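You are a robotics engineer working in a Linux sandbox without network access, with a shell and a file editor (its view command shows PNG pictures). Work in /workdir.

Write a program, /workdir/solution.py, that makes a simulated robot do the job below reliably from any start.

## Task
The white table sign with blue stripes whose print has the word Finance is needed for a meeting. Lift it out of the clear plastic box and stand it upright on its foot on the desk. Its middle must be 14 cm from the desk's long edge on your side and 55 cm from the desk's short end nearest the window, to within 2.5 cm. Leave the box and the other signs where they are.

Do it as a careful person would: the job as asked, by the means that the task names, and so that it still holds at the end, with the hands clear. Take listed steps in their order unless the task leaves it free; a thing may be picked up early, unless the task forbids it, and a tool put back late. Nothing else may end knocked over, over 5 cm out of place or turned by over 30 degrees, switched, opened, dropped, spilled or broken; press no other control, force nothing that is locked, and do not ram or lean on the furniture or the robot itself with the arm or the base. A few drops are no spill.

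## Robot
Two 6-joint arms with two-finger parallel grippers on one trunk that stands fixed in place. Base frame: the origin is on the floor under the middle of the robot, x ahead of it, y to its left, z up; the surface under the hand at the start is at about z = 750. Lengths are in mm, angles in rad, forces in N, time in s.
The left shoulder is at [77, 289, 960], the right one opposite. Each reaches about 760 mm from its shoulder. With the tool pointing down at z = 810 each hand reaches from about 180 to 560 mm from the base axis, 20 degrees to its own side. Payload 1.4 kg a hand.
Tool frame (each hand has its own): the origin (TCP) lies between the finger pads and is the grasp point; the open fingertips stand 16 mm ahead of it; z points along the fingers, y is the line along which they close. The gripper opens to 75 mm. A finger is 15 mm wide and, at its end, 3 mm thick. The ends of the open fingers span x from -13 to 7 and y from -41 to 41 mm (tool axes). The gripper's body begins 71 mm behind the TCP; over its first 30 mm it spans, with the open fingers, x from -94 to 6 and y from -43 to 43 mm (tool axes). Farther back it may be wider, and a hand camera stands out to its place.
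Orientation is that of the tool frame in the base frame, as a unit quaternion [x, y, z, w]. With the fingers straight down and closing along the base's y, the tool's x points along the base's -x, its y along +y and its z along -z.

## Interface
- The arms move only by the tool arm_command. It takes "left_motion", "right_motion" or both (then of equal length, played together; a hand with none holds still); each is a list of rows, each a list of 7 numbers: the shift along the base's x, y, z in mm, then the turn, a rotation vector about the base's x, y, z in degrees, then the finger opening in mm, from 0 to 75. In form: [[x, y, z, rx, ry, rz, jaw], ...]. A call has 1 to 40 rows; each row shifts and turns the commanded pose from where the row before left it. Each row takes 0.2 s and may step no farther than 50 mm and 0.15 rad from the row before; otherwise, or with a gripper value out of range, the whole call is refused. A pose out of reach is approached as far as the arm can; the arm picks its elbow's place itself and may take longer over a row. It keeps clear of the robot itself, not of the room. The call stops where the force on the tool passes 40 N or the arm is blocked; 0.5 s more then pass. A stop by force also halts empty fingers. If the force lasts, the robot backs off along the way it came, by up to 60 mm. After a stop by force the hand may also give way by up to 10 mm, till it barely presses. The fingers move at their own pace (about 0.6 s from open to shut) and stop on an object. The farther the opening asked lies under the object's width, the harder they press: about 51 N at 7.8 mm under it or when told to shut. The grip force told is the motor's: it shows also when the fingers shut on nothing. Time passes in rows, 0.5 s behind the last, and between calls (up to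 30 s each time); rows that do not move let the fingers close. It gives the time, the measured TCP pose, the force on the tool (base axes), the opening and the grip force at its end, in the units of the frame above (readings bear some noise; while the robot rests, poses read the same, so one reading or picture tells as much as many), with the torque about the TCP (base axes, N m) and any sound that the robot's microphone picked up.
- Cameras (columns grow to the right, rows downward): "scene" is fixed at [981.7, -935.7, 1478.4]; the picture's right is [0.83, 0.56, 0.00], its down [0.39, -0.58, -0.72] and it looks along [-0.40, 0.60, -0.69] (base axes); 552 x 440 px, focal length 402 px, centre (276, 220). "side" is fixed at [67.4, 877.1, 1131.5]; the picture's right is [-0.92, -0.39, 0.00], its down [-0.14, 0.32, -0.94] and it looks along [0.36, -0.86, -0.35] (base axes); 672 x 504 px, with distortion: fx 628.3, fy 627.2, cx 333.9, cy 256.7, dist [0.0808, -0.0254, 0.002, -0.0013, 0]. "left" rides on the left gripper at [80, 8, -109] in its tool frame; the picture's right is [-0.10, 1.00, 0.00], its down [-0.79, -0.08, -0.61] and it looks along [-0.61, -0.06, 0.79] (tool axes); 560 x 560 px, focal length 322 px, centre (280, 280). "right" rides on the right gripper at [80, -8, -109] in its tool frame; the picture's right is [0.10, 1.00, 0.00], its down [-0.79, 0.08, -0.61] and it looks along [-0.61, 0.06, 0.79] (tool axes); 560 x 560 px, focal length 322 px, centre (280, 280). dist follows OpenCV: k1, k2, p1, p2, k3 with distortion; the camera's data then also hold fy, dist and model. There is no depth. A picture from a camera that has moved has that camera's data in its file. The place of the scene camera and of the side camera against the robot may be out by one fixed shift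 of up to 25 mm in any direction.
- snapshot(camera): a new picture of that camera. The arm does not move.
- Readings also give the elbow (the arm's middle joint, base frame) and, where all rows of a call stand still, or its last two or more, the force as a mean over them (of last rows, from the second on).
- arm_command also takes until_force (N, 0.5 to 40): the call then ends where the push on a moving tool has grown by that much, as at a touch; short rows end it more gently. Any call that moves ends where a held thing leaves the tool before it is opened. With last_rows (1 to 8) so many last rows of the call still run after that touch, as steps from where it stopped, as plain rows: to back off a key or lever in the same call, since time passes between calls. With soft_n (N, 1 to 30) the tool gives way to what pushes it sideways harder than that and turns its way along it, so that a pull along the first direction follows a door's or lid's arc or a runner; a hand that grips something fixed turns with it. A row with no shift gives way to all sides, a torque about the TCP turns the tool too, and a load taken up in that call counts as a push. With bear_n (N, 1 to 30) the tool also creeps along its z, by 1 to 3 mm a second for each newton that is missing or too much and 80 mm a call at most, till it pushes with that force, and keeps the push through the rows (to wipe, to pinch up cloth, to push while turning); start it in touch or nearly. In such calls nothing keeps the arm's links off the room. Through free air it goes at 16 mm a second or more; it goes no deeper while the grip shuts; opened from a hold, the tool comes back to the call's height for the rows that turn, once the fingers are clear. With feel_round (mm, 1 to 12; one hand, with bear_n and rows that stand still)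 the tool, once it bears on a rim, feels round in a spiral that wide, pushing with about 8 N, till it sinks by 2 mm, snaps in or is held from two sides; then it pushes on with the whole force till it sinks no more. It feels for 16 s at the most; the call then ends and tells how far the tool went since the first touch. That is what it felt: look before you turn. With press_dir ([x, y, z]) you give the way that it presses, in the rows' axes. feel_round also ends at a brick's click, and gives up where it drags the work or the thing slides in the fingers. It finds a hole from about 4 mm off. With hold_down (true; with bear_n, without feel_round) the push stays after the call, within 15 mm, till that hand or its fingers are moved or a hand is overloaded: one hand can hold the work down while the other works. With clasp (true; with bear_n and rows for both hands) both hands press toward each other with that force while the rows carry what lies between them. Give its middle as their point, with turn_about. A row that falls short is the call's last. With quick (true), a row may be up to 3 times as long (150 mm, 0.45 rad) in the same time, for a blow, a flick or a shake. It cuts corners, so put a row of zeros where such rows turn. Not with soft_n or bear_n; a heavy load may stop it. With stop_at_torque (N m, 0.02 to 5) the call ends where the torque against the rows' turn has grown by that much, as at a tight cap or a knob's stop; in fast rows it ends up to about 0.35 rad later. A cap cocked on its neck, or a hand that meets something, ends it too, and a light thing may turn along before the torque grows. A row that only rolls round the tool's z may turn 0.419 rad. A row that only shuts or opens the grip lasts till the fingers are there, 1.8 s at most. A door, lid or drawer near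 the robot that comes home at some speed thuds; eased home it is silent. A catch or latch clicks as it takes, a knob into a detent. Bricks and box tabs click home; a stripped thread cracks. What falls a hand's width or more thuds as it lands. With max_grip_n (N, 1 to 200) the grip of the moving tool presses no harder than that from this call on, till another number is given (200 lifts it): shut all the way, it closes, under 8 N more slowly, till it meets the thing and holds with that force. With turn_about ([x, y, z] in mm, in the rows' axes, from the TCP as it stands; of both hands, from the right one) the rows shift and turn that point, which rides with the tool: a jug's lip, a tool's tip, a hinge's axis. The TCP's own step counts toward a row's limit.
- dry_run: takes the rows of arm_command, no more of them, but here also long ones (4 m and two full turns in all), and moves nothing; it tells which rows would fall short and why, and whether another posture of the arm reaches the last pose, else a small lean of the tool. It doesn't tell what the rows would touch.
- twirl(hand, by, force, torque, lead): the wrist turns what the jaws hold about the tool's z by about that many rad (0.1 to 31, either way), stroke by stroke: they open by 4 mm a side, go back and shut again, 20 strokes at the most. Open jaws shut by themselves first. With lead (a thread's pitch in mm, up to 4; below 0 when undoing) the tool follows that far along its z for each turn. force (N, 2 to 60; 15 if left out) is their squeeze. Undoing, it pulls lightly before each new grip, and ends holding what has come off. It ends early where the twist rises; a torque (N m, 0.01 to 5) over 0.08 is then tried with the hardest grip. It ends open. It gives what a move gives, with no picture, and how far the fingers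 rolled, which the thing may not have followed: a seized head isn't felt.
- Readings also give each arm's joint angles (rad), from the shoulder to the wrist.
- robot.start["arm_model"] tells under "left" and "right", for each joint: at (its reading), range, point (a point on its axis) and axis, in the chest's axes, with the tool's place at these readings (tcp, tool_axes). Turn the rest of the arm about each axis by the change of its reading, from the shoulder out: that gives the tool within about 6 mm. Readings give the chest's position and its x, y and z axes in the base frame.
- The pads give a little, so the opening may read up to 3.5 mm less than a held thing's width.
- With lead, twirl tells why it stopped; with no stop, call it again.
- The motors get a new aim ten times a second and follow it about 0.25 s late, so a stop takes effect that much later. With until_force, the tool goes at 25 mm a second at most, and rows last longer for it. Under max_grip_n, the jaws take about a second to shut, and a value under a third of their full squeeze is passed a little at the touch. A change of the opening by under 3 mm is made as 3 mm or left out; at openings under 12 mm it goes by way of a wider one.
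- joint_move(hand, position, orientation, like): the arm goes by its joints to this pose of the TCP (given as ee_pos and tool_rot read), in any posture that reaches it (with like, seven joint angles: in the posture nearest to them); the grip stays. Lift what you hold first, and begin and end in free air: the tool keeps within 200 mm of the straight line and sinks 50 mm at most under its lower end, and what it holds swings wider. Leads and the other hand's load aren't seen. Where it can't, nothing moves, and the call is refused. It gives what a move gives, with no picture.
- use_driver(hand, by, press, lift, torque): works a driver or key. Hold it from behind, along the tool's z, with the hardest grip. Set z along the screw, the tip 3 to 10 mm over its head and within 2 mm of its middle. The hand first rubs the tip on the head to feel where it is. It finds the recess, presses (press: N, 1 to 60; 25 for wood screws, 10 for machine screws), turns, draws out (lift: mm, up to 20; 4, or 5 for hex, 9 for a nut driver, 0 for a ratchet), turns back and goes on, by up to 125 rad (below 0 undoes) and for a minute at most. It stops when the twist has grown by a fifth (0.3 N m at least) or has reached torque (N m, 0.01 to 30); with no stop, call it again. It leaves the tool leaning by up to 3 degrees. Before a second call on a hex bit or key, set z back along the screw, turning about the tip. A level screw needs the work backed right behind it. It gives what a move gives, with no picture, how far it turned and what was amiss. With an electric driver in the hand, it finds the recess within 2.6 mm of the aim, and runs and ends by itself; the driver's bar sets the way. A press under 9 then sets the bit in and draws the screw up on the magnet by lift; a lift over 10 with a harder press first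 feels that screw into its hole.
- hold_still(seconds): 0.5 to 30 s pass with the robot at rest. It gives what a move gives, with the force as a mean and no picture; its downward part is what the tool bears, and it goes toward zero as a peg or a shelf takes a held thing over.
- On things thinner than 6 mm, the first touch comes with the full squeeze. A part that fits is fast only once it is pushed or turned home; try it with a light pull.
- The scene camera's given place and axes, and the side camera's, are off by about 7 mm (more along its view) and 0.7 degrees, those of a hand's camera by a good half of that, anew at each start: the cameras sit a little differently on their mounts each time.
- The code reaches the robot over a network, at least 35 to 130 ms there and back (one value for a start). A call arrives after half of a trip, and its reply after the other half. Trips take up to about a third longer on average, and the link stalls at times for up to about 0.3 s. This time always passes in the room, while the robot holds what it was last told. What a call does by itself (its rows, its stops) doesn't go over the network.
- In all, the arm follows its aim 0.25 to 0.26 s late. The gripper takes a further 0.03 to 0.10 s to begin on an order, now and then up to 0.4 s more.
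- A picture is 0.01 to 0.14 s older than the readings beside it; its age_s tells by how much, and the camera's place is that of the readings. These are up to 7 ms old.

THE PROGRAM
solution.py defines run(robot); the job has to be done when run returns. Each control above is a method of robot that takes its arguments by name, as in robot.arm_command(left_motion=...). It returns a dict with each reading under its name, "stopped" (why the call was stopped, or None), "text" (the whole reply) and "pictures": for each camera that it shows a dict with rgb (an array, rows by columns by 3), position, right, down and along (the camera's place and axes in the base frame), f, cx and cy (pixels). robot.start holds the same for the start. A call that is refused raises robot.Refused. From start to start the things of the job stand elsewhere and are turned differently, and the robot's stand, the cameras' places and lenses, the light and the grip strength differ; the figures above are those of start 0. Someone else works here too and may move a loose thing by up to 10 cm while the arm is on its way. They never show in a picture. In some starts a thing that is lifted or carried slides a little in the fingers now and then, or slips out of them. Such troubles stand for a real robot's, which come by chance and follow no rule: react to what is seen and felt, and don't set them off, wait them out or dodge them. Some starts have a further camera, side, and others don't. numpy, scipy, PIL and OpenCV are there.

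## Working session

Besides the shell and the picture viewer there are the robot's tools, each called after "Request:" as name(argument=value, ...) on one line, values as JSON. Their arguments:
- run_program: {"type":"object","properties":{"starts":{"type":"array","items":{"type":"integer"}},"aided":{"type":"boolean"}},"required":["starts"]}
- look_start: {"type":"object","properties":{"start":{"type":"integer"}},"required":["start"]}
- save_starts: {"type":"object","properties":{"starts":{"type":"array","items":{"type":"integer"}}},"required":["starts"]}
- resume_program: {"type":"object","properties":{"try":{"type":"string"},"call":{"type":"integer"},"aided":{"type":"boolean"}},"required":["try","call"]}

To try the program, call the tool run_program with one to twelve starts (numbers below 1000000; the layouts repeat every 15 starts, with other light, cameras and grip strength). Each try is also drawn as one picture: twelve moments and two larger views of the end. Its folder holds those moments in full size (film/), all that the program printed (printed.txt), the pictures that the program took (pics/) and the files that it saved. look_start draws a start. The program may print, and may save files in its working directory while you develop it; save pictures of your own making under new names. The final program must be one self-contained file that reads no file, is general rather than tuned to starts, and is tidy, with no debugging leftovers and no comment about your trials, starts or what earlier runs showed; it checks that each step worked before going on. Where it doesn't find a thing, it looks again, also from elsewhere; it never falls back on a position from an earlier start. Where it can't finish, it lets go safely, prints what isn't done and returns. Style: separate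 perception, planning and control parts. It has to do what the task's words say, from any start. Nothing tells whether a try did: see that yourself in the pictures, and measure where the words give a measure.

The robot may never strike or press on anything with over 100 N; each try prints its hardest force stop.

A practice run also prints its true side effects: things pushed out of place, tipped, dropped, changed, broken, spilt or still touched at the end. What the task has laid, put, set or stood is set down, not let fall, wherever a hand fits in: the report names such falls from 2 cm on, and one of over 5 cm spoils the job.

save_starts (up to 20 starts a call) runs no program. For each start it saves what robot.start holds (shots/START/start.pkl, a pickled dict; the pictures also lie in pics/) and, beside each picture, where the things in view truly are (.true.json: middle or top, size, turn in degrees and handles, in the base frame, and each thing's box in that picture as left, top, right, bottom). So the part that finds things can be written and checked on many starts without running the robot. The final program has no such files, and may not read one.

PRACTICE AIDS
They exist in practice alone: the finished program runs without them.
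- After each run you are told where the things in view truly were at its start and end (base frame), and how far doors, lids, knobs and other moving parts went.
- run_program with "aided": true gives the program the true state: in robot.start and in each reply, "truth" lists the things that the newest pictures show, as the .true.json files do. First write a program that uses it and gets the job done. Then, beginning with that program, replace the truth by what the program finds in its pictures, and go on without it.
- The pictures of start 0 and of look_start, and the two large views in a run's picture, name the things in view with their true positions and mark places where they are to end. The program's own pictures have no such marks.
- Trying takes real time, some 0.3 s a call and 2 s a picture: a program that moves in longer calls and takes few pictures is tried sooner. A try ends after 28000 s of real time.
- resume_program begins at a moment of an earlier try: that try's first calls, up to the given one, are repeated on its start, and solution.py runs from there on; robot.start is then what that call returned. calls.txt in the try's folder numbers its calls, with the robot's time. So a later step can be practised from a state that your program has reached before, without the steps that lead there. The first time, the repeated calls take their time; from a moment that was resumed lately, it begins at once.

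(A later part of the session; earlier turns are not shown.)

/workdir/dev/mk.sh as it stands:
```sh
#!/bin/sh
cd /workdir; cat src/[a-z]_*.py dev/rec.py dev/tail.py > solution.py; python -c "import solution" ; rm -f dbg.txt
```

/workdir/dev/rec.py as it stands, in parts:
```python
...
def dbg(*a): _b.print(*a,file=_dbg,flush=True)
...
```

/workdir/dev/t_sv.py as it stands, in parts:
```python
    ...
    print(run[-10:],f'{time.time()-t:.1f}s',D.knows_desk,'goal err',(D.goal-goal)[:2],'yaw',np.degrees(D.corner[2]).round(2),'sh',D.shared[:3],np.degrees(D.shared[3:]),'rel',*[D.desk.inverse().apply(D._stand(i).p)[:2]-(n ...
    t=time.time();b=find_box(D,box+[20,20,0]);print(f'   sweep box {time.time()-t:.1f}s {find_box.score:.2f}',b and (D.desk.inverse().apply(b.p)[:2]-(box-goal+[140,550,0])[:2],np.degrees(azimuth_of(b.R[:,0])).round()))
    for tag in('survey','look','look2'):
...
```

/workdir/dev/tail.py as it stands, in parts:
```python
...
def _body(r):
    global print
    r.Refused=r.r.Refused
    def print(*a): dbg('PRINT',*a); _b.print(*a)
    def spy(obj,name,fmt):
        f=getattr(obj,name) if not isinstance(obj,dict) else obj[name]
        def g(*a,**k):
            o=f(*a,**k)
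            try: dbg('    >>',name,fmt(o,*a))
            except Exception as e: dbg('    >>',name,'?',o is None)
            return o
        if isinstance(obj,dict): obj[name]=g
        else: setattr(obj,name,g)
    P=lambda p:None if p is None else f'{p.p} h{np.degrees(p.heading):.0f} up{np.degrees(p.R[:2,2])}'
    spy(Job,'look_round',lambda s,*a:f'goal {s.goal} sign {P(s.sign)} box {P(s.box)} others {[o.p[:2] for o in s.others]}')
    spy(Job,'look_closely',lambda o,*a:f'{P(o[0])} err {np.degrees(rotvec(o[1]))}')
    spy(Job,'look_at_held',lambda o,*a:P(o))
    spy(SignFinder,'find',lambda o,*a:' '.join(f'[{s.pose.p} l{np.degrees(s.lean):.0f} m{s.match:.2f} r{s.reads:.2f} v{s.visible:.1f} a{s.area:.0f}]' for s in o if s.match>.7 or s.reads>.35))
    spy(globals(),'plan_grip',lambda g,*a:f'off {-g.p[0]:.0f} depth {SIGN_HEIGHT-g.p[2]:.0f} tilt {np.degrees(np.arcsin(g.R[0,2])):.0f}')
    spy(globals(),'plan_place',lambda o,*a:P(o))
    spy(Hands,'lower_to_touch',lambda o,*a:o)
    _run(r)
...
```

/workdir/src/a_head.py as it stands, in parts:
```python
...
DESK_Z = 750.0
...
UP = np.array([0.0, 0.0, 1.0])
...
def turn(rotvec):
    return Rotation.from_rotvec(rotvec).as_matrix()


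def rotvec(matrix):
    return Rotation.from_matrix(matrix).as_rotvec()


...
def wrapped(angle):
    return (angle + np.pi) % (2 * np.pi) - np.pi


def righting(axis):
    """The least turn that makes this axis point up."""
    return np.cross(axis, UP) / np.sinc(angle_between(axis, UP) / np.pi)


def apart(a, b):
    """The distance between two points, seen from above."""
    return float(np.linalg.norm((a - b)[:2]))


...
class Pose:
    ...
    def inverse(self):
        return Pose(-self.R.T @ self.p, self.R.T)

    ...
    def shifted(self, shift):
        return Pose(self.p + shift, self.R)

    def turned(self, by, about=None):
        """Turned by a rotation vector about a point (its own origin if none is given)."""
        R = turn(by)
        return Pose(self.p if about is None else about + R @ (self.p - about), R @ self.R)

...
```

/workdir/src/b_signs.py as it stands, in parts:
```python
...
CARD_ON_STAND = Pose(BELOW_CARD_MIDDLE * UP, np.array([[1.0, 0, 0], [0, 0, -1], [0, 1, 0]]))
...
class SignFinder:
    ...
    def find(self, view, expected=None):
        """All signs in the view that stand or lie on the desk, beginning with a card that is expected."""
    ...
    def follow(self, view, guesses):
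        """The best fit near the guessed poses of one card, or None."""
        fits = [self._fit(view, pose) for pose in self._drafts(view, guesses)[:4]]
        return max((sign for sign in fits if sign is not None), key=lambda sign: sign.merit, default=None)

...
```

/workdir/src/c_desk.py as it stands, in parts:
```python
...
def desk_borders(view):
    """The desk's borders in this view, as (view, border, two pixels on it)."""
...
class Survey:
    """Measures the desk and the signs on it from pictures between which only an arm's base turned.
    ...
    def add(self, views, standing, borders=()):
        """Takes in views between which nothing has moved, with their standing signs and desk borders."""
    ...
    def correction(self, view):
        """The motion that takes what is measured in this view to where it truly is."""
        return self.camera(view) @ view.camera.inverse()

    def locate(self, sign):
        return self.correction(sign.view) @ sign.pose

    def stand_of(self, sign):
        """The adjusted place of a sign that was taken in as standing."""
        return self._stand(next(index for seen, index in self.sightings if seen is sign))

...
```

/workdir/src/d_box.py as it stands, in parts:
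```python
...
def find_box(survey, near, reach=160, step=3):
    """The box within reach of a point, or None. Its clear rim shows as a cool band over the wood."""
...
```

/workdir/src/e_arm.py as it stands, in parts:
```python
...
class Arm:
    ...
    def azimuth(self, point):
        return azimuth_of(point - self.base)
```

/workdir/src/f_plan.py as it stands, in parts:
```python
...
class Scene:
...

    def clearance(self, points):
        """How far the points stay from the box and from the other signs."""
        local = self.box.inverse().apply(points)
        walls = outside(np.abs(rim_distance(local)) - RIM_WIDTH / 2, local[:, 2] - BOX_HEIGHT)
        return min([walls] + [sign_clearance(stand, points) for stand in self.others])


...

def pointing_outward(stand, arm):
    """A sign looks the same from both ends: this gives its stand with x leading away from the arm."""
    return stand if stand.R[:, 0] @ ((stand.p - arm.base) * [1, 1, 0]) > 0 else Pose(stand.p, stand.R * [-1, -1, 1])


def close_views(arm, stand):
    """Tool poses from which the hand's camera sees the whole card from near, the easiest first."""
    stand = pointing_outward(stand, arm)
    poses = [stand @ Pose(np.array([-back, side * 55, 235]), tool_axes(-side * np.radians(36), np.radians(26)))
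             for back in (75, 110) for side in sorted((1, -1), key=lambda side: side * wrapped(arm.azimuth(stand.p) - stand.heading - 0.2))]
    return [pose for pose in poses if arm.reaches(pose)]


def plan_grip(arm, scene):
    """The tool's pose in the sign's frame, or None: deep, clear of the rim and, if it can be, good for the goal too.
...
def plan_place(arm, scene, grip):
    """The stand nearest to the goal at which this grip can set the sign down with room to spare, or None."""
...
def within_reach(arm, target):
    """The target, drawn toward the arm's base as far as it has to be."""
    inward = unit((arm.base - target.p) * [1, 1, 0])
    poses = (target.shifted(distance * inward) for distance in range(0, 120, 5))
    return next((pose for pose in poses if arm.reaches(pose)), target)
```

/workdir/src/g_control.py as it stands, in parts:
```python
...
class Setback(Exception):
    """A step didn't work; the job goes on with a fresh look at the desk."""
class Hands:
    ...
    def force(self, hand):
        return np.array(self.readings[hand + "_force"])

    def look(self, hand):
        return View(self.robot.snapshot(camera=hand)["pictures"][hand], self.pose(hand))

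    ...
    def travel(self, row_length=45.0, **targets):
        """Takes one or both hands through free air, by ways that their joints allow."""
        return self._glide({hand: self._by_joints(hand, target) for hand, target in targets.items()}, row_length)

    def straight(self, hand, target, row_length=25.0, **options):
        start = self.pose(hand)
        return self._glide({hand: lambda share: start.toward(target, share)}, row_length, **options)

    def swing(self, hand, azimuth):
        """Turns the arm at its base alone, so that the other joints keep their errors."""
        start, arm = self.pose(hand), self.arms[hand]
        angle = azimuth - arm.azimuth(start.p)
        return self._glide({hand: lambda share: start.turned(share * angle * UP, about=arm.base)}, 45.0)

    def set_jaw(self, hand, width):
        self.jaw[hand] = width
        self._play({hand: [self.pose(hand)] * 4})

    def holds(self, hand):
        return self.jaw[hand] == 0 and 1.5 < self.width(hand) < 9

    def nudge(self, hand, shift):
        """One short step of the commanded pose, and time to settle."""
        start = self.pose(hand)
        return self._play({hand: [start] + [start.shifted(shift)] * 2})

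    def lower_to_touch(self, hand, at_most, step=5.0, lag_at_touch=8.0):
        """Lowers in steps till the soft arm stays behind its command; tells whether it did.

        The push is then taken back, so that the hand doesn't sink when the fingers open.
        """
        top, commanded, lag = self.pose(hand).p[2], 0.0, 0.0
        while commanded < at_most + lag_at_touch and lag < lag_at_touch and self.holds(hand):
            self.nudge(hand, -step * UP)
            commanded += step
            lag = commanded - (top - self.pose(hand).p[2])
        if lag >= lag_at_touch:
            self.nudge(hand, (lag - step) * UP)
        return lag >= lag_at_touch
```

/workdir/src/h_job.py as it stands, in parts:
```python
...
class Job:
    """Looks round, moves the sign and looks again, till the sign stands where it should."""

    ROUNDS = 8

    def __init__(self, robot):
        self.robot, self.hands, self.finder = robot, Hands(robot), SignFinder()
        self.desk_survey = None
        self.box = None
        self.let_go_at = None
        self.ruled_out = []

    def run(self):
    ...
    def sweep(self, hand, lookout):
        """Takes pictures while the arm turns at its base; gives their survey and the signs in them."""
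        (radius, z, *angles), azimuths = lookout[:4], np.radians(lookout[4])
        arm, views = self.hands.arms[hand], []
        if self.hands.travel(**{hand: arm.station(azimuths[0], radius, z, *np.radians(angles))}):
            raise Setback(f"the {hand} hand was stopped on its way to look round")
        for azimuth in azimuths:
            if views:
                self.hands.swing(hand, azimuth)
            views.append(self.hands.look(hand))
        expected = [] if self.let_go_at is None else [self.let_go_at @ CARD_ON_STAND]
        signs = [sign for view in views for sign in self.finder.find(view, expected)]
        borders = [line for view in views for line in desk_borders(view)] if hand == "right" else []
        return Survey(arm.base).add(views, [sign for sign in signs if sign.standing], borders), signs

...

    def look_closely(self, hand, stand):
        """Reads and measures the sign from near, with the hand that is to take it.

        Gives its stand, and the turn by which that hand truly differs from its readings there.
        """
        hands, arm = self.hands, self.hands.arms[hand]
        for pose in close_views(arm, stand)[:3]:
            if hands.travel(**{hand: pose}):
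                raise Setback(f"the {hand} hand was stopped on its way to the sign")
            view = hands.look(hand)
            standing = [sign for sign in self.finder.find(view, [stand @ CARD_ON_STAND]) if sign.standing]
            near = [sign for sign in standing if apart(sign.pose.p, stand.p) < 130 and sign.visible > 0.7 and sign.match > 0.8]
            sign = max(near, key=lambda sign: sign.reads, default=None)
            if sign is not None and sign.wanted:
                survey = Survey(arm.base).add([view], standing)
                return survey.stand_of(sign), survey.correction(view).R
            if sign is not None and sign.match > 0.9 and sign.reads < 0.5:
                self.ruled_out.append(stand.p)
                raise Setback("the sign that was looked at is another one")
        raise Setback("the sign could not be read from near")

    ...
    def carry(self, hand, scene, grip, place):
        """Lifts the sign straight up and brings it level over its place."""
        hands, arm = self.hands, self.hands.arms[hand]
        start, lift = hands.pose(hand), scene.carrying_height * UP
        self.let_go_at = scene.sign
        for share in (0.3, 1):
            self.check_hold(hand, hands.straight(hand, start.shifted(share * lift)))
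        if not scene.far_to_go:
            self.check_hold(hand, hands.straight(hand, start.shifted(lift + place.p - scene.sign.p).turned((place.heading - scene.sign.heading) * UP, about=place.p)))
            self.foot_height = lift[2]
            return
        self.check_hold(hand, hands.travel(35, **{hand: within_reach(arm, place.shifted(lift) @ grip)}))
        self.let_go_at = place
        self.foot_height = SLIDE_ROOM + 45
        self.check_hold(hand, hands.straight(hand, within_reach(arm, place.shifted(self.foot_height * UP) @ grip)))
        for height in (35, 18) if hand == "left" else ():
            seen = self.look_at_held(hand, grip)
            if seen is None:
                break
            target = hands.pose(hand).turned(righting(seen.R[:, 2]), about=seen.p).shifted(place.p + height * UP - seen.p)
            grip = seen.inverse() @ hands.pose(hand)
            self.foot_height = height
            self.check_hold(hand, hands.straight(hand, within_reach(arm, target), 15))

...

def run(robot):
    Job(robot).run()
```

View /workdir/dev/v.png

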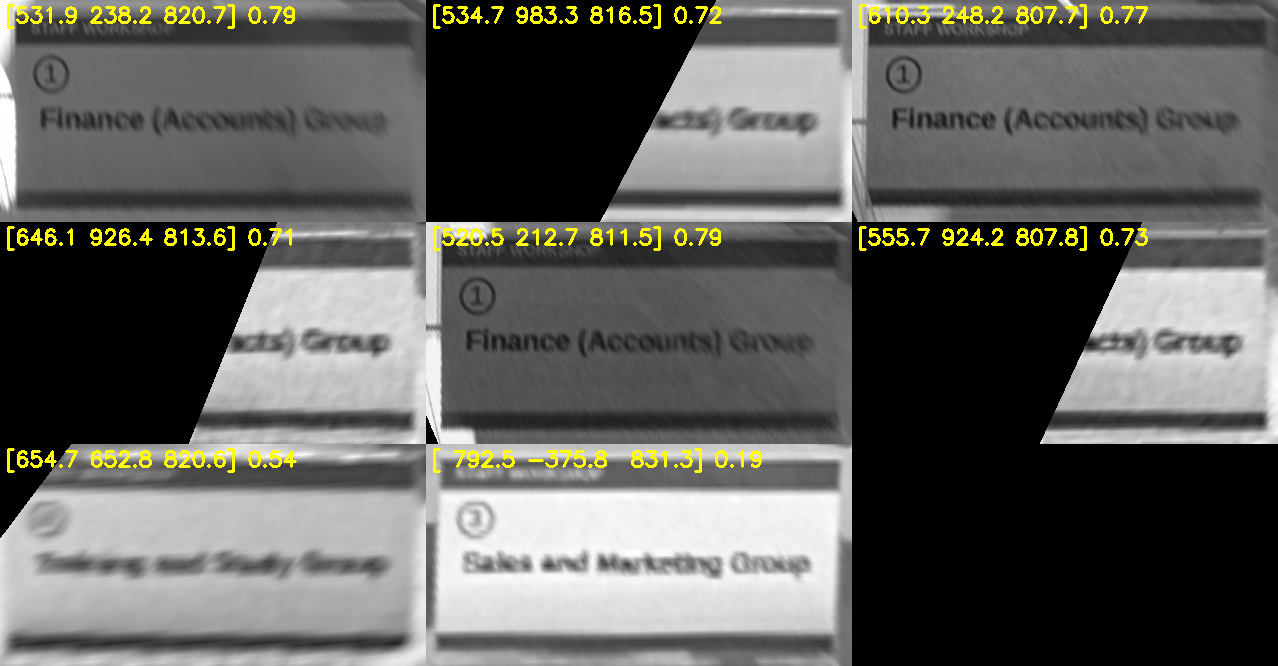

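```bash
cd /workdir; python - <<'E'
s=open('src/h_job.py').read()
s=s.replace("expected = [] if self.let_go_at is None else [self.let_go_at @ CARD_ON_STAND]","expected = self.let_go_at and self.let_go_at @ CARD_ON_STAND")
old=s[s.index("    def look_closely("):s.index("def run(robot):")]
new='''    def measure(self, hand, pose, stand):
        """Goes to the pose and measures the sign that is expected at the stand: its sighting and survey, or None."""
        if self.hands.travel(**{hand: pose}):
            raise Setback(f"the {hand} hand was stopped on its way to the sign")
        view = self.hands.look(hand)
        standing = [sign for sign in self.finder.find(view, stand @ CARD_ON_STAND) if sign.standing]
        near = [sign for sign in standing if apart(sign.pose.p, stand.p) < 130 and sign.visible > 0.7 and sign.match > 0.8]
        sign = max(near, key=lambda sign: sign.reads, default=None)
        if sign is None:
            return None
        survey = Survey(self.hands.arms[hand].base).add([view], [sign])
        if apart(survey.stand_of(sign).p, stand.p) > 40:
            self.let_go_at = survey.stand_of(sign)
            raise Setback("the sign is no longer where it was seen")
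        return sign, survey

    def read_closely(self, hand, stand):
        """Makes sure of the print from near, with the hand that is to take the sign."""
        for pose in close_views(self.hands.arms[hand], stand)[:3]:
            sign, survey = self.measure(hand, pose, stand) or (None, None)
            if sign and sign.wanted:
                return sign, survey
            if sign and sign.match > 0.9 and sign.reads < 0.5:
                self.ruled_out.append(stand.p)
                raise Setback("the sign that was looked at is another one")
        raise Setback("the sign could not be read from near")

    def look_at_held(self, grip):
        """The true frame under the foot of the sign that the left hand holds, by the right hand's camera, or None."""
        expected = self.hands.pose("left") @ grip.inverse()
        guesses = [expected @ Pose(np.array([0, aside, -20]), turn([0, pitch, 0])) @ CARD_ON_STAND
                   for aside in (-25, 0, 25) for pitch in (-0.1, 0.05, 0.2, 0.35)]
        survey, arm = self.desk_survey, self.hands.arms["right"]
        for aside in np.radians((21, 28, 35)):
            self.hands.swing("right", arm.azimuth(expected.p) - aside)
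            view = self.hands.look("right")
            survey.add([view], [], list(desk_borders(view)))
            sign = self.finder.follow(view, [survey.correction(view).inverse() @ guess for guess in guesses])
            if sign and sign.reads > 0.5 and sign.lean < 0.7:
                seen = survey.locate(sign) @ CARD_ON_STAND.inverse()
                if np.linalg.norm(seen.p - expected.p) < 120:
                    return pointing(seen, expected.R[:, 0])
        return None

    # ---- Moving the sign

    def move_sign(self, scene):
        hand = "left" if scene.sign_in_box or scene.sign.p[1] > 0 else "right"
        arm = self.hands.arms[hand]
        sign, survey = self.read_closely(hand, scene.sign)
        scene.remeasure(survey.stand_of(sign), arm)
        if scene.sign_in_box:
            scene.box = find_box(survey, scene.box.p, reach=45) or scene.box
        grip = plan_grip(arm, scene)
        place = grip and plan_place(arm, scene, grip)
        if place is None:
            raise Setback("no grip was found that takes the sign to its place")
        before = scene.sign
        self.take(hand, scene, grip, survey.correction(sign.view).R)
        if scene.far_to_go:
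            height = self.carry(hand, scene, grip, place)
        else:
            height = self.shift(hand, scene, before, place)
        self.let_go_at = place
        self.hands.lower_to_touch(hand, height + 20)
        self.hands.set_jaw(hand, 50.0)

    def take(self, hand, scene, grip, error):
        """Measures once more from just beside the grip, comes down in stages and grips.

        The error is the turn by which the hand truly differs from its readings.
        """
        hands, arm = self.hands, self.hands.arms[hand]

        def above(height, aside=0.0):
            pose = scene.sign @ grip.shifted([0, aside, height])
            return Pose(pose.p, error.T @ pose.R)

        side = 1 if hand == "left" else -1
        for aside in (55 * side, -55 * side):
            sign, survey = self.measure(hand, within_reach(arm, above(120, aside)), scene.sign) or (None, None)
            if sign:
                scene.remeasure(survey.stand_of(sign), arm)
                error = survey.correction(sign.view).R
                break
        else:
            raise Setback("the sign was not seen under the hand")
        hands.jaw[hand] = 62.0
        stopped = hands.straight(hand, above(115))
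        for height in (70, 35, 10, 0):
            stopped = stopped or hands.straight(hand, above(height), 15, until_force=15)
            if stopped or hands.pose(hand).p[2] > above(height).p[2] + 12:
                raise Setback("the hand met something on its way down")
        hands.set_jaw(hand, 0.0)
        self.let_go_at = scene.sign
        if not hands.holds(hand):
            hands.set_jaw(hand, 62.0)
            raise Setback("the fingers did not get hold of the sign")

    def check_hold(self, hand, stopped):
        if not self.hands.holds(hand):
            self.hands.set_jaw(hand, 62.0)
            raise Setback("the sign slipped out of the fingers")

    def shift(self, hand, scene, stand, place):
        """Moves the sign a short way just over the desk; gives the height of its foot."""
        hands, lift = self.hands, scene.carrying_height * UP
        start = hands.pose(hand)
        self.check_hold(hand, hands.straight(hand, start.shifted(lift)))
        target = start.turned(wrapped(place.heading - stand.heading) * UP, about=scene.sign.p).shifted(lift + (place.p - stand.p) * [1, 1, 0])
        for _ in range(2):
            self.check_hold(hand, hands.straight(hand, target))
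        return lift[2]

    def carry(self, hand, scene, grip, place):
        """Lifts the sign straight up, carries it high and brings it level over its place; gives the height of its foot."""
        hands, arm = self.hands, self.hands.arms[hand]
        start, lift = hands.pose(hand), scene.carrying_height
        for height in (0.3 * lift, lift):
            self.check_hold(hand, hands.straight(hand, start.shifted(height * UP)))
        for pose in (start, place @ grip):
            self.check_hold(hand, hands.travel(35, **{hand: within_reach(arm, pose.shifted((lift + 40) * UP))}))
        self.let_go_at, foot = place, 140.0
        self.check_hold(hand, hands.straight(hand, within_reach(arm, place.shifted(foot * UP) @ grip)))
        for height in (45, 18) if hand == "left" else ():
            seen = self.look_at_held(grip)
            if seen is None:
                break
            target = hands.pose(hand).turned(righting(seen.R[:, 2]), about=seen.p).shifted(place.p + height * UP - seen.p)
            grip, foot = seen.inverse() @ hands.pose(hand), height
            self.check_hold(hand, hands.straight(hand, within_reach(arm, target), 15))
        return foot


'''
s=s.replace(old,new)
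open('src/h_job.py','w').write(s)
s=open('src/f_plan.py').read()
old=s[s.index("def pointing_outward("):s.index("def close_views(")]
new='''def pointing(stand, way):
    """A sign looks the same from both ends: this gives its stand with x leading that way."""
    return stand if stand.R[:, 0] @ (way * [1, 1, 0]) > 0 else Pose(stand.p, stand.R * [-1, -1, 1])


'''
s=s.replace(old,new).replace("stand = pointing_outward(stand, arm)","stand = pointing(stand, stand.p - arm.base)")
s=s.replace('''    def clearance(self, points):''','''    def remeasure(self, stand, arm):
        """Takes the sign's place as this arm measures it from near; what is close to it goes along."""
        shift = (stand.p - self.sign.p) * [1, 1, 0]
        if self.sign_in_box:
            self.box = self.box.shifted(shift)
        if not self.far_to_go:
            self.goal = self.goal + shift
        self.sign = pointing(stand, stand.p - arm.base)

    def clearance(self, points):''')
open('src/f_plan.py','w').write(s)
s=open('dev/tail.py').read()
s=s.replace("""    spy(Job,'look_closely',lambda o,*a:f'{P(o[0])} err {np.degrees(rotvec(o[1]))}')""","""    spy(Job,'measure',lambda o,*a:f'{P(o[1].stand_of(o[0]))} err {np.degrees(rotvec(o[1].correction(o[0].view).R))} m{o[0].match:.2f} r{o[0].reads:.2f}')
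    spy(globals(),'find_box',lambda o,*a:P(o)+f' {find_box0.score:.2f}')""").replace("    def print(*a)","    find_box0=type('X',(),{'score':0})\n    def print(*a)").replace("{find_box0.score:.2f}","{find_box.score:.2f}")
open('dev/tail.py','w').write(s)
E
dev/mk.sh
cat > dev/d.sh <<'E'
#!/bin/sh
# short view of a run's log
grep -v "snapshot\|sweep .* t \|sweep/\|>> find \|swing" /workdir/runs/$1/dbg.txt | sed 's/_body\///; s/run\///; s/move_sign\///; s/g\///g; s/others.*//; s/up\[0. 0.\]//g; s/lower_to_touch\///; s/\/straight//; s/  */ /g; s/\[ /[/g' | cut -c1-${2:-170}
E
chmod +x dev/d.sh
```

```text
(no output)
```

Request:
run_program(starts=[4], aided=true)

```text
start 4: the program ran to its end; ended at 300 s after 184 calls; force stops 0; side effects: none; picture: runs/011_start4/film.png
truly, at the start (base frame, mm): table sign middle [620.0, 242.0, 808.0], turned 0.0 degrees; right desk top [590.0, -180.0, 750.0], turned -90.0 degrees; table sign middle [496.0, -399.0, 804.0], turned 174.0 degrees; left latch of the clear box middle [617.0, 452.0, 860.0], turned to 158.0 degrees (shut 0.0, open 158.0); right latch of the clear box middle [621.0, 36.0, 860.0], turned to 158.0 degrees (shut 0.0, open 158.0); table sign middle [700.0, 600.0, 804.0], turned -76.0 degrees; clear storage box middle [619.0, 244.0, 822.0], turned -89.0 degrees
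truly, at the end (base frame, mm): table sign middle [620.0, 242.0, 808.0], turned 0.0 degrees; right desk top [590.0, -180.0, 750.0], turned -90.0 degrees; clear storage box middle [619.0, 244.0, 822.0], turned -89.0 degrees; left latch of the clear box middle [617.0, 452.0, 860.0], turned to 158.0 degrees (shut 0.0, open 158.0); right latch of the clear box middle [621.0, 36.0, 860.0], turned to 158.0 degrees (shut 0.0, open 158.0); table sign middle [496.0, -399.0, 804.0], turned 174.0 degrees
truly, parts that move: left latch of the clear box turns from 0 (shut) to 158 (open) degrees: 158 at the start, 158 to 158 on the way, 158 at the end; right latch of the clear box turns from 0 (shut) to 158 (open) degrees: 158 at the start, 158 to 158 on the way, 158 at the end
Setback: the hand met something on its way down.
Setback: the hand met something on its way down.
Setback: the hand met something on its way down.
Setback: the hand met something on its way down.
Setback: the hand met something on its way down.
Setback: the hand met something on its way down.
Setback: the hand met something on its way down.
Setback: the hand met something on its way down.
Not done: the sign stands 533 mm from its place.
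```

```bash
cd /workdir; dev/d.sh 011_start4 190 | head -n 30
```

```text
 1 raise_hands l t 1.6 n 5 d [-38.5 -31.9 69.9] at [289.5 490.9 1015.2] F [-0.1, 0.7, -1.8] w 75.0 
 2 raise_hands r t 2.9 n 3 d [-23.3 -9.2 71.3] at [321.3 -197. 1014. ] F [1.0, 1.0, -1.8] w 75.0 
 >> find_box [623.6 243.4 750. ] h0 0.89
 >> look_round goal [443.4 -254.9 750. ] sign [623.6 243.4 750.6] h-180 box [623.6 243.4 750. ] h0 
 17 read_closely/measure/travel l t 24.6 n 8 d [158. 56. -87.1] at [543.3 295.6 990. ] F [-5.8, -1.7, -2.5] w 0.0 | S [620. 242. 808.] y0 t0 foot754
 >> measure [620.9 249.5 750.3] h-179 err [0. -1.8 0. ] m0.97 r0.78
 >> find_box [620.9 249.5 750. ] h2 0.46
 >> plan_grip off 65 depth 52 tilt 35
 >> plan_place [443.4 -254.9 750. ] h-34 
 19 take/measure/travel l t 29.7 n 9 d [11.6 7.6 -64.2] at [559. 305.4 918.6] F [5.4, 0.4, 0.6] w 0.0 | S [620. 242. 808.] y0 t0 foot754
 >> measure [620.7 243.2 749.9] h-179 err [-0.6 -1.2 -0. ] m0.90 r0.67
 21 take l t 31.7 n 5 d [-3.3 -63.5 1.8] at [556.9 241.9 919.6] F [4.1, 0.2, -1.3] w 62.0 | S [620. 242. 808.] y0 t0 foot754
 22 take l t 34.4 n 6 d [-1.2 0. -44.2] at [556.2 241.6 888.3] F [1.1, -0.3, 2.5] w 62.0 | S [620. 242. 808.] y0 t0 foot754
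PRINT Setback: the hand met something on its way down.
 23 raise_hands l t 36.2 n 6 d [0. 0. 131.7] at [555.5 241.8 1009.3] F [-2.1, 0.4, -1.9] w 62.0 | S [620. 242. 808.] y0 t0 foot754
 >> find_box [623.6 243.4 750. ] h0 0.90
 >> look_round goal [443.8 -256.4 750. ] sign [623.8 244.1 750.5] h-180 box [623.6 243.4 750. ] h0 
 38 read_closely/measure/travel l t 60.6 n 8 d [160.2 54.3 -85.9] at [547.5 294.5 993.2] F [-7.7, -0.3, -3.0] w 0.0 | S [620. 242. 808.] y0 t0 foot754
 >> measure [620.5 249.7 750.3] h-179 err [0. -1.9 0. ] m0.97 r0.78
 >> find_box [620.2 252. 750. ] h2 0.45
 >> plan_grip off 65 depth 52 tilt 35
 >> plan_place [443.8 -256.4 750. ] h-34 
 40 take/measure/travel l t 65.8 n 9 d [7. 8.9 -67.4] at [556. 307.7 915.1] F [6.1, 1.0, 0.6] w 0.0 | S [620. 242. 808.] y0 t0 foot754
 >> measure [621.5 242.7 749.8] h-179 err [-0.7 -1.1 -0. ] m0.90 r0.63
 42 take l t 67.8 n 5 d [0.5 -66.3 5.2] at [554. 242.9 916.6] F [-4.5, 0.6, -2.5] w 61.8 | S [620. 242. 808.] y0 t0 foot754
 43 take l t 70.3 n 5 d [2.5 -1.5 -41.3] at [560.8 240.7 892.1] F [3.6, -0.1, 2.8] w 61.8 | S [620. 242. 808.] y0 t0 foot754
PRINT Setback: the hand met something on its way down.
 44 raise_hands l t 72.2 n 6 d [0. 0. 127.9] at [559.4 240.3 1007.5] F [-2.0, 1.4, -2.6] w 61.8 | S [620. 242. 808.] y0 t0 foot754
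 >> find_box [623.6 243.4 750. ] h0 0.91
 >> look_round goal [443.7 -257. 750. ] sign [623.7 244.1 750.2] h-180 box [623.6 243.4 750. ] h0 
```

```bash
cd /workdir; python - <<'E'
s=open('src/g_control.py').read()
old=s[s.index("    def lower_to_touch("):]
new='''    def lower_through_free_air(self, hand, target):
        """Tells whether the hand got there. Friction may hold it back once; a thing in the way does so twice."""
        for _ in range(2):
            if self.straight(hand, target, 15, until_force=15):
                return False
            if self.pose(hand).p[2] < target.p[2] + 9:
                return True
        return False

    def lower_to_touch(self, hand, step=5.0):
        """Lowers what is held in steps till the soft arm no longer follows and feels a push from below.

        The last steps are taken back, so that the hand doesn't sink when the fingers open.
        """
        heights = [self.pose(hand).p[2]]
        while self.holds(hand) and heights[-1] > DESK_Z + 25 and len(heights) < 60:
            stopped = self.nudge(hand, -step * UP)
            heights.append(self.pose(hand).p[2])
            push = self.force(hand)[2]
            stalled = len(heights) > 4 and heights[-3] - heights[-1] < 0.7 * step
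            if stopped or push > 7 or stalled and push > 2:
                self.nudge(hand, 2 * step * UP)
                return True
        return False
'''
s=s.replace(old,new)
open('src/g_control.py','w').write(s)
s=open('src/h_job.py').read()
s=s.replace('''        stopped = hands.straight(hand, above(115))
        for height in (70, 35, 10, 0):
            stopped = stopped or hands.straight(hand, above(height), 15, until_force=15)
            if stopped or hands.pose(hand).p[2] > above(height).p[2] + 12:
                raise Setback("the hand met something on its way down")
''','''        if hands.straight(hand, above(110)) or not all(hands.lower_through_free_air(hand, above(height)) for height in (70, 38, 12, 0)):
            raise Setback("the hand met something on its way down")
''')
s=s.replace('''            height = self.carry(hand, scene, grip, place)
        else:
            height = self.shift(hand, scene, before, place)''','''            self.carry(hand, scene, grip, place)
        else:
            self.shift(hand, scene, before, place)''')
s=s.replace("lower_to_touch(hand, height + 20)","lower_to_touch(hand)")
s=s.replace("; gives the height of its foot","").replace("        return lift[2]\n","").replace("        return foot\n","")
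s=s.replace("self.let_go_at, foot = place, 140.0","self.let_go_at = place").replace("place.shifted(foot * UP)","place.shifted(140 * UP)").replace("grip, foot = seen.inverse() @ hands.pose(hand), height","grip = seen.inverse() @ hands.pose(hand)")
open('src/h_job.py','w').write(s)
E
sed -i 's/ROUNDS = 8/ROUNDS = 4/' src/h_job.py; dev/mk.sh
```

```text
(no output)
```

Request:
run_program(starts=[4], aided=true)

```text
start 4: the program ran to its end; ended at 95 s after 60 calls; force stops 0; side effects: none; picture: runs/012_start4/film.png
truly, at the start (base frame, mm): table sign middle [620.0, 242.0, 808.0], turned 0.0 degrees; right desk top [590.0, -180.0, 750.0], turned -90.0 degrees; table sign middle [496.0, -399.0, 804.0], turned 174.0 degrees; left latch of the clear box middle [617.0, 452.0, 860.0], turned to 158.0 degrees (shut 0.0, open 158.0); right latch of the clear box middle [621.0, 36.0, 860.0], turned to 158.0 degrees (shut 0.0, open 158.0); table sign middle [700.0, 600.0, 804.0], turned -76.0 degrees; clear storage box middle [619.0, 244.0, 822.0], turned -89.0 degrees
truly, at the end (base frame, mm): table sign middle [428.0, -250.0, 804.0], turned -51.0 degrees; right desk top [590.0, -180.0, 750.0], turned -90.0 degrees; clear storage box middle [619.0, 244.0, 822.0], turned -89.0 degrees; right latch of the clear box middle [621.0, 36.0, 860.0], turned to 158.0 degrees (shut 0.0, open 158.0); left latch of the clear box middle [617.0, 452.0, 860.0], turned to 158.0 degrees (shut 0.0, open 158.0); table sign middle [496.0, -399.0, 804.0], turned 174.0 degrees
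truly, parts that move: left latch of the clear box turns from 0 (shut) to 158 (open) degrees: 158 at the start, 158 to 158 on the way, 158 at the end; right latch of the clear box turns from 0 (shut) to 158 (open) degrees: 158 at the start, 158 to 158 on the way, 158 at the end
Done: the sign stands 14 mm from its place.
```

```bash
cd /workdir; dev/d.sh 012_start4 190 | sed 's/lower_through_free_air//' | tail -n +10 | head -n 45
```

```text
 19 take/measure/travel l t 29.5 n 9 d [10. 7.3 -61.2] at [557.7 304.5 920.9] F [5.1, 0.4, 1.0] w 0.0 | S [620. 242. 808.] y0 t0 foot754
 >> measure [621.6 241.5 749.8] h-179 err [-1.2 -0.9 0. ] m0.89 r0.63
 21 take l t 31.5 n 5 d [-1.1 -64.4 -2.6] at [557.2 240.7 920.5] F [5.1, -0.2, 1.4] w 62.0 | S [620. 242. 808.] y0 t0 foot754
 22 take/<genexpr>/ l t 34.0 n 5 d [-0.6 -0.6 -42.2] at [557.2 239.7 889. ] F [-0.3, 1.0, 1.6] w 62.0 | S [620. 242. 808.] y0 t0 foot754
 23 take/<genexpr>/ l t 35.3 n 3 d [-0.6 0.4 -10.7] at [556. 240.4 876.5] F [-0.9, -0.6, 1.1] w 62.0 | S [620. 242. 808.] y0 t0 foot754
 24 take/<genexpr>/ l t 37.3 n 4 d [0.6 -0.3 -30.2] at [558.4 240. 848.2] F [0.3, -1.0, 1.1] w 62.0 | S [620. 242. 808.] y0 t0 foot754
 25 take/<genexpr>/ l t 39.4 n 3 d [-1.8 0.1 -27.9] at [556. 240.8 819.5] F [-7.0, 0.2, 0.7] w 62.0 | S [620. 242. 808.] y0 t0 foot754
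 26 take/<genexpr>/ l t 40.6 n 3 d [0.6 -0.7 -11.2] at [557.5 239.9 809.6] F [-0.7, -0.4, 1.1] w 62.0 | S [620. 242. 808.] y0 t0 foot754
 27 take/set_jaw l t 42.3 n 3 d [0. 0. 0.] at [557.9 239. 809.9] F [0.0, 0.0, 3.1] w 3.6 | S [620. 239. 808.] y0 t1 foot754
 28 carry l t 43.9 n 5 d [0. 0. 64.8] at [544.8 239.8 850.9] F [0.6, 0.3, -4.0] w 3.6 | S [607. 241. 844.] y0 t4 foot783
 29 carry l t 47.0 n 12 d [13.1 -0.8 175. ] at [561.5 237.8 1037.1] F [9.1, -0.9, 3.6] w 3.6 | S [624. 238. 1035.] y0 t1 foot980
 30 carry/travel l t 48.2 n 3 d [-18.5 3. 28.8] at [546.6 240.4 1063.3] F [5.8, -0.3, 2.4] w 3.6 | S [609. 241. 1061.] y0 t1 foot1006
 31 carry/travel l t 53.1 n 20 d [-215.3 -353.2 1.2] at [334.1 -106.2 1067.2] F [-0.3, 2.6, -1.9] w 3.6 | S [372. -162. 1061.] y-50 t1 foot1007
 32 carry l t 55.8 n 10 d [38.3 -69.3 -118.7] at [371. -176.6 949. ] F [-1.8, 4.0, -1.1] w 3.6 | S [410. -231. 942.] y-50 t1 foot887
 >> look_at_held [420.5 -236.7 892.7] h-52 up[-1.2 -0.1]
 35 carry l t 62.3 n 11 d [14.5 -17.5 -96.7] at [383. -194.8 856.9] F [0.3, 0.5, 0.2] w 3.6 | S [420. -249. 849.] y-51 t1 foot795
 >> look_at_held [426.3 -251.7 795.3] h-52 up[-0.1 -0.3]
 38 carry l t 65.8 n 3 d [7.5 -2.3 -27.5] at [389.5 -197.4 828.4] F [-2.8, 3.4, -0.2] w 3.6 | S [426. -251. 820.] y-50 t1 foot766
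 39 nudge l t 66.8 n 2 d [0. 0. -5.] at [389.2 -197.5 823.8] F [1.8, -5.0, 0.5] w 3.6 | S [426. -250. 815.] y-50 t1 foot761
 40 nudge l t 67.8 n 2 d [0. 0. -5.] at [390.1 -196.7 819.3] F [-0.3, 0.2, 0.1] w 3.6 | S [427. -250. 811.] y-50 t1 foot757
 41 nudge l t 68.9 n 2 d [0. 0. -5.] at [390.2 -197. 812.8] F [-1.4, 1.8, 1.0] w 3.6 | S [427. -250. 804.] y-50 t1 foot750
 42 nudge l t 69.9 n 2 d [0. 0. -5.] at [390.3 -197.3 812. ] F [3.2, -5.5, 3.5] w 3.6 | S [428. -250. 804.] y-50 t1 foot750
 43 nudge l t 70.9 n 2 d [0. 0. -5.] at [390.2 -197.4 812.1] F [6.4, -9.9, 3.6] w 3.6 | S [427. -250. 804.] y-51 t0 foot750
 44 nudge l t 72.0 n 2 d [0. 0. 10.] at [390.5 -197.2 812.2] F [-1.7, 1.8, 0.1] w 3.6 | S [427. -250. 804.] y-51 t0 foot750
 >> lower_to_touch True
 45 set_jaw l t 73.4 n 3 d [0. 0. 0.] at [393.9 -201.6 818.3] F [-4.1, 5.4, -0.2] w 50.3 | S [428. -250. 804.] y-51 t0 foot750
 46 raise_hands l t 76.0 n 9 d [-36. 54.1 201.7] at [361.9 -146.8 1013.2] F [-0.8, 0.7, -0.4] w 50.3 | S [428. -250. 804.] y-51 t0 foot750
 >> find_box [623.8 239.3 750. ] h2 0.78
 >> look_round goal [444.9 -258.9 750. ] sign [432.2 -253.9 752.1] h-52 box [623.8 239.3 750. ] h2 
PRINT Done: the sign stands 14 mm from its place.
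```

```bash
cd /workdir; python - <<'E'
s=open('src/g_control.py').read()
s=s.replace('''    def holds(self, hand):''','''    def let_go(self, hand):
        """Opens the fingers and draws them back along their own line, off what is between them."""
        self.set_jaw(hand, max(self.jaw[hand], 55.0))
        pose = self.pose(hand)
        self.straight(hand, pose.shifted(-100 * pose.R[:, 2]))

    def holds(self, hand):''')
open('src/g_control.py','w').write(s)
s=open('src/h_job.py').read()
s=s.replace("        self.hands.set_jaw(hand, 50.0)\n","        self.hands.let_go(hand)\n")
s=s.replace("            hands.set_jaw(hand, 62.0)\n","            hands.let_go(hand)\n").replace("            self.hands.set_jaw(hand, 62.0)\n","            self.hands.let_go(hand)\n")
open('src/h_job.py','w').write(s)
E
dev/mk.sh
cat > dev/sum.py <<'E'
import sys,re,glob,pickle,numpy as np
from scipy.spatial.transform import Rotation
np.set_printoptions(precision=0,suppress=True,linewidth=200)
G=[(390,-200),(340,-200),(390,-150),(340,-150),(440,-250),(390,-200),(340,-250),(390,-150),(390,-200),(340,-150),(340,-250),(340,-200),(390,-150),(390,-250),(440,-250)]
num=lambda s:np.array(list(map(float,re.findall(r'-?\d+\.?\d*',s))))
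for run in sorted(sum((glob.glob(f'/workdir/runs/{a}*') for a in sys.argv[1:]),[]),key=lambda r:(r.split('/')[-1][:3],int(r.split('start')[1]))):
    g=np.array(G[int(run.split('start')[1])%15]);L=open(run+'/dbg.txt').read().split('\n');out=[];S=None;z0=None
    for l in L:
        m=re.search(r'\| S \[(.*?)\] y(\S+) t(\S+) foot(\d+)',l)
        if m: S=num(m[1]);tilt=m[3];foot=m[4]
        a=re.search(r' at \[(.*?)\]',l)
        if 'plan_grip' in l: out.append('g'+'/'.join(re.findall(r'-?\d+',l)))
        if m and a and 'take/set_jaw' in l: z0=num(a[1])[2]-S[2]; out.append(f'dz{z0:.0f}')
        if m and a and re.search(r'(carry|shift)/(straight|travel)',l) and z0 is not None: out.append(f'{num(a[1])[2]-S[2]-z0:.0f}t{tilt}f{int(foot)-750}')
        if m and 'let_go/set_jaw' in l: out.append(f'rel{S[:2]-g}')
        if 'look_at_held' in l and '>>' in l and 'None' in l: out.append('BLIND')
        if 'look_round goal' in l:
            n=num(l.split('goal')[1].split(' h')[0]);out.append(f'| seen{n[3:5]-n[:2]}' if len(out) else '')
        if l.startswith('PRINT Set') or l.startswith('PRINT Not') or 'Traceback' in l: out.append(l[6:60].upper())
    print(run.split('/')[-1],*out)
E
python dev/sum.py 012
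```

```text
012_start4  g65/49/30 dz2 5t4f33 0t1f230 0t1f256 4t1f257 5t1f137 6t1f45 6t1f16 | seen[-13.   5.]
```

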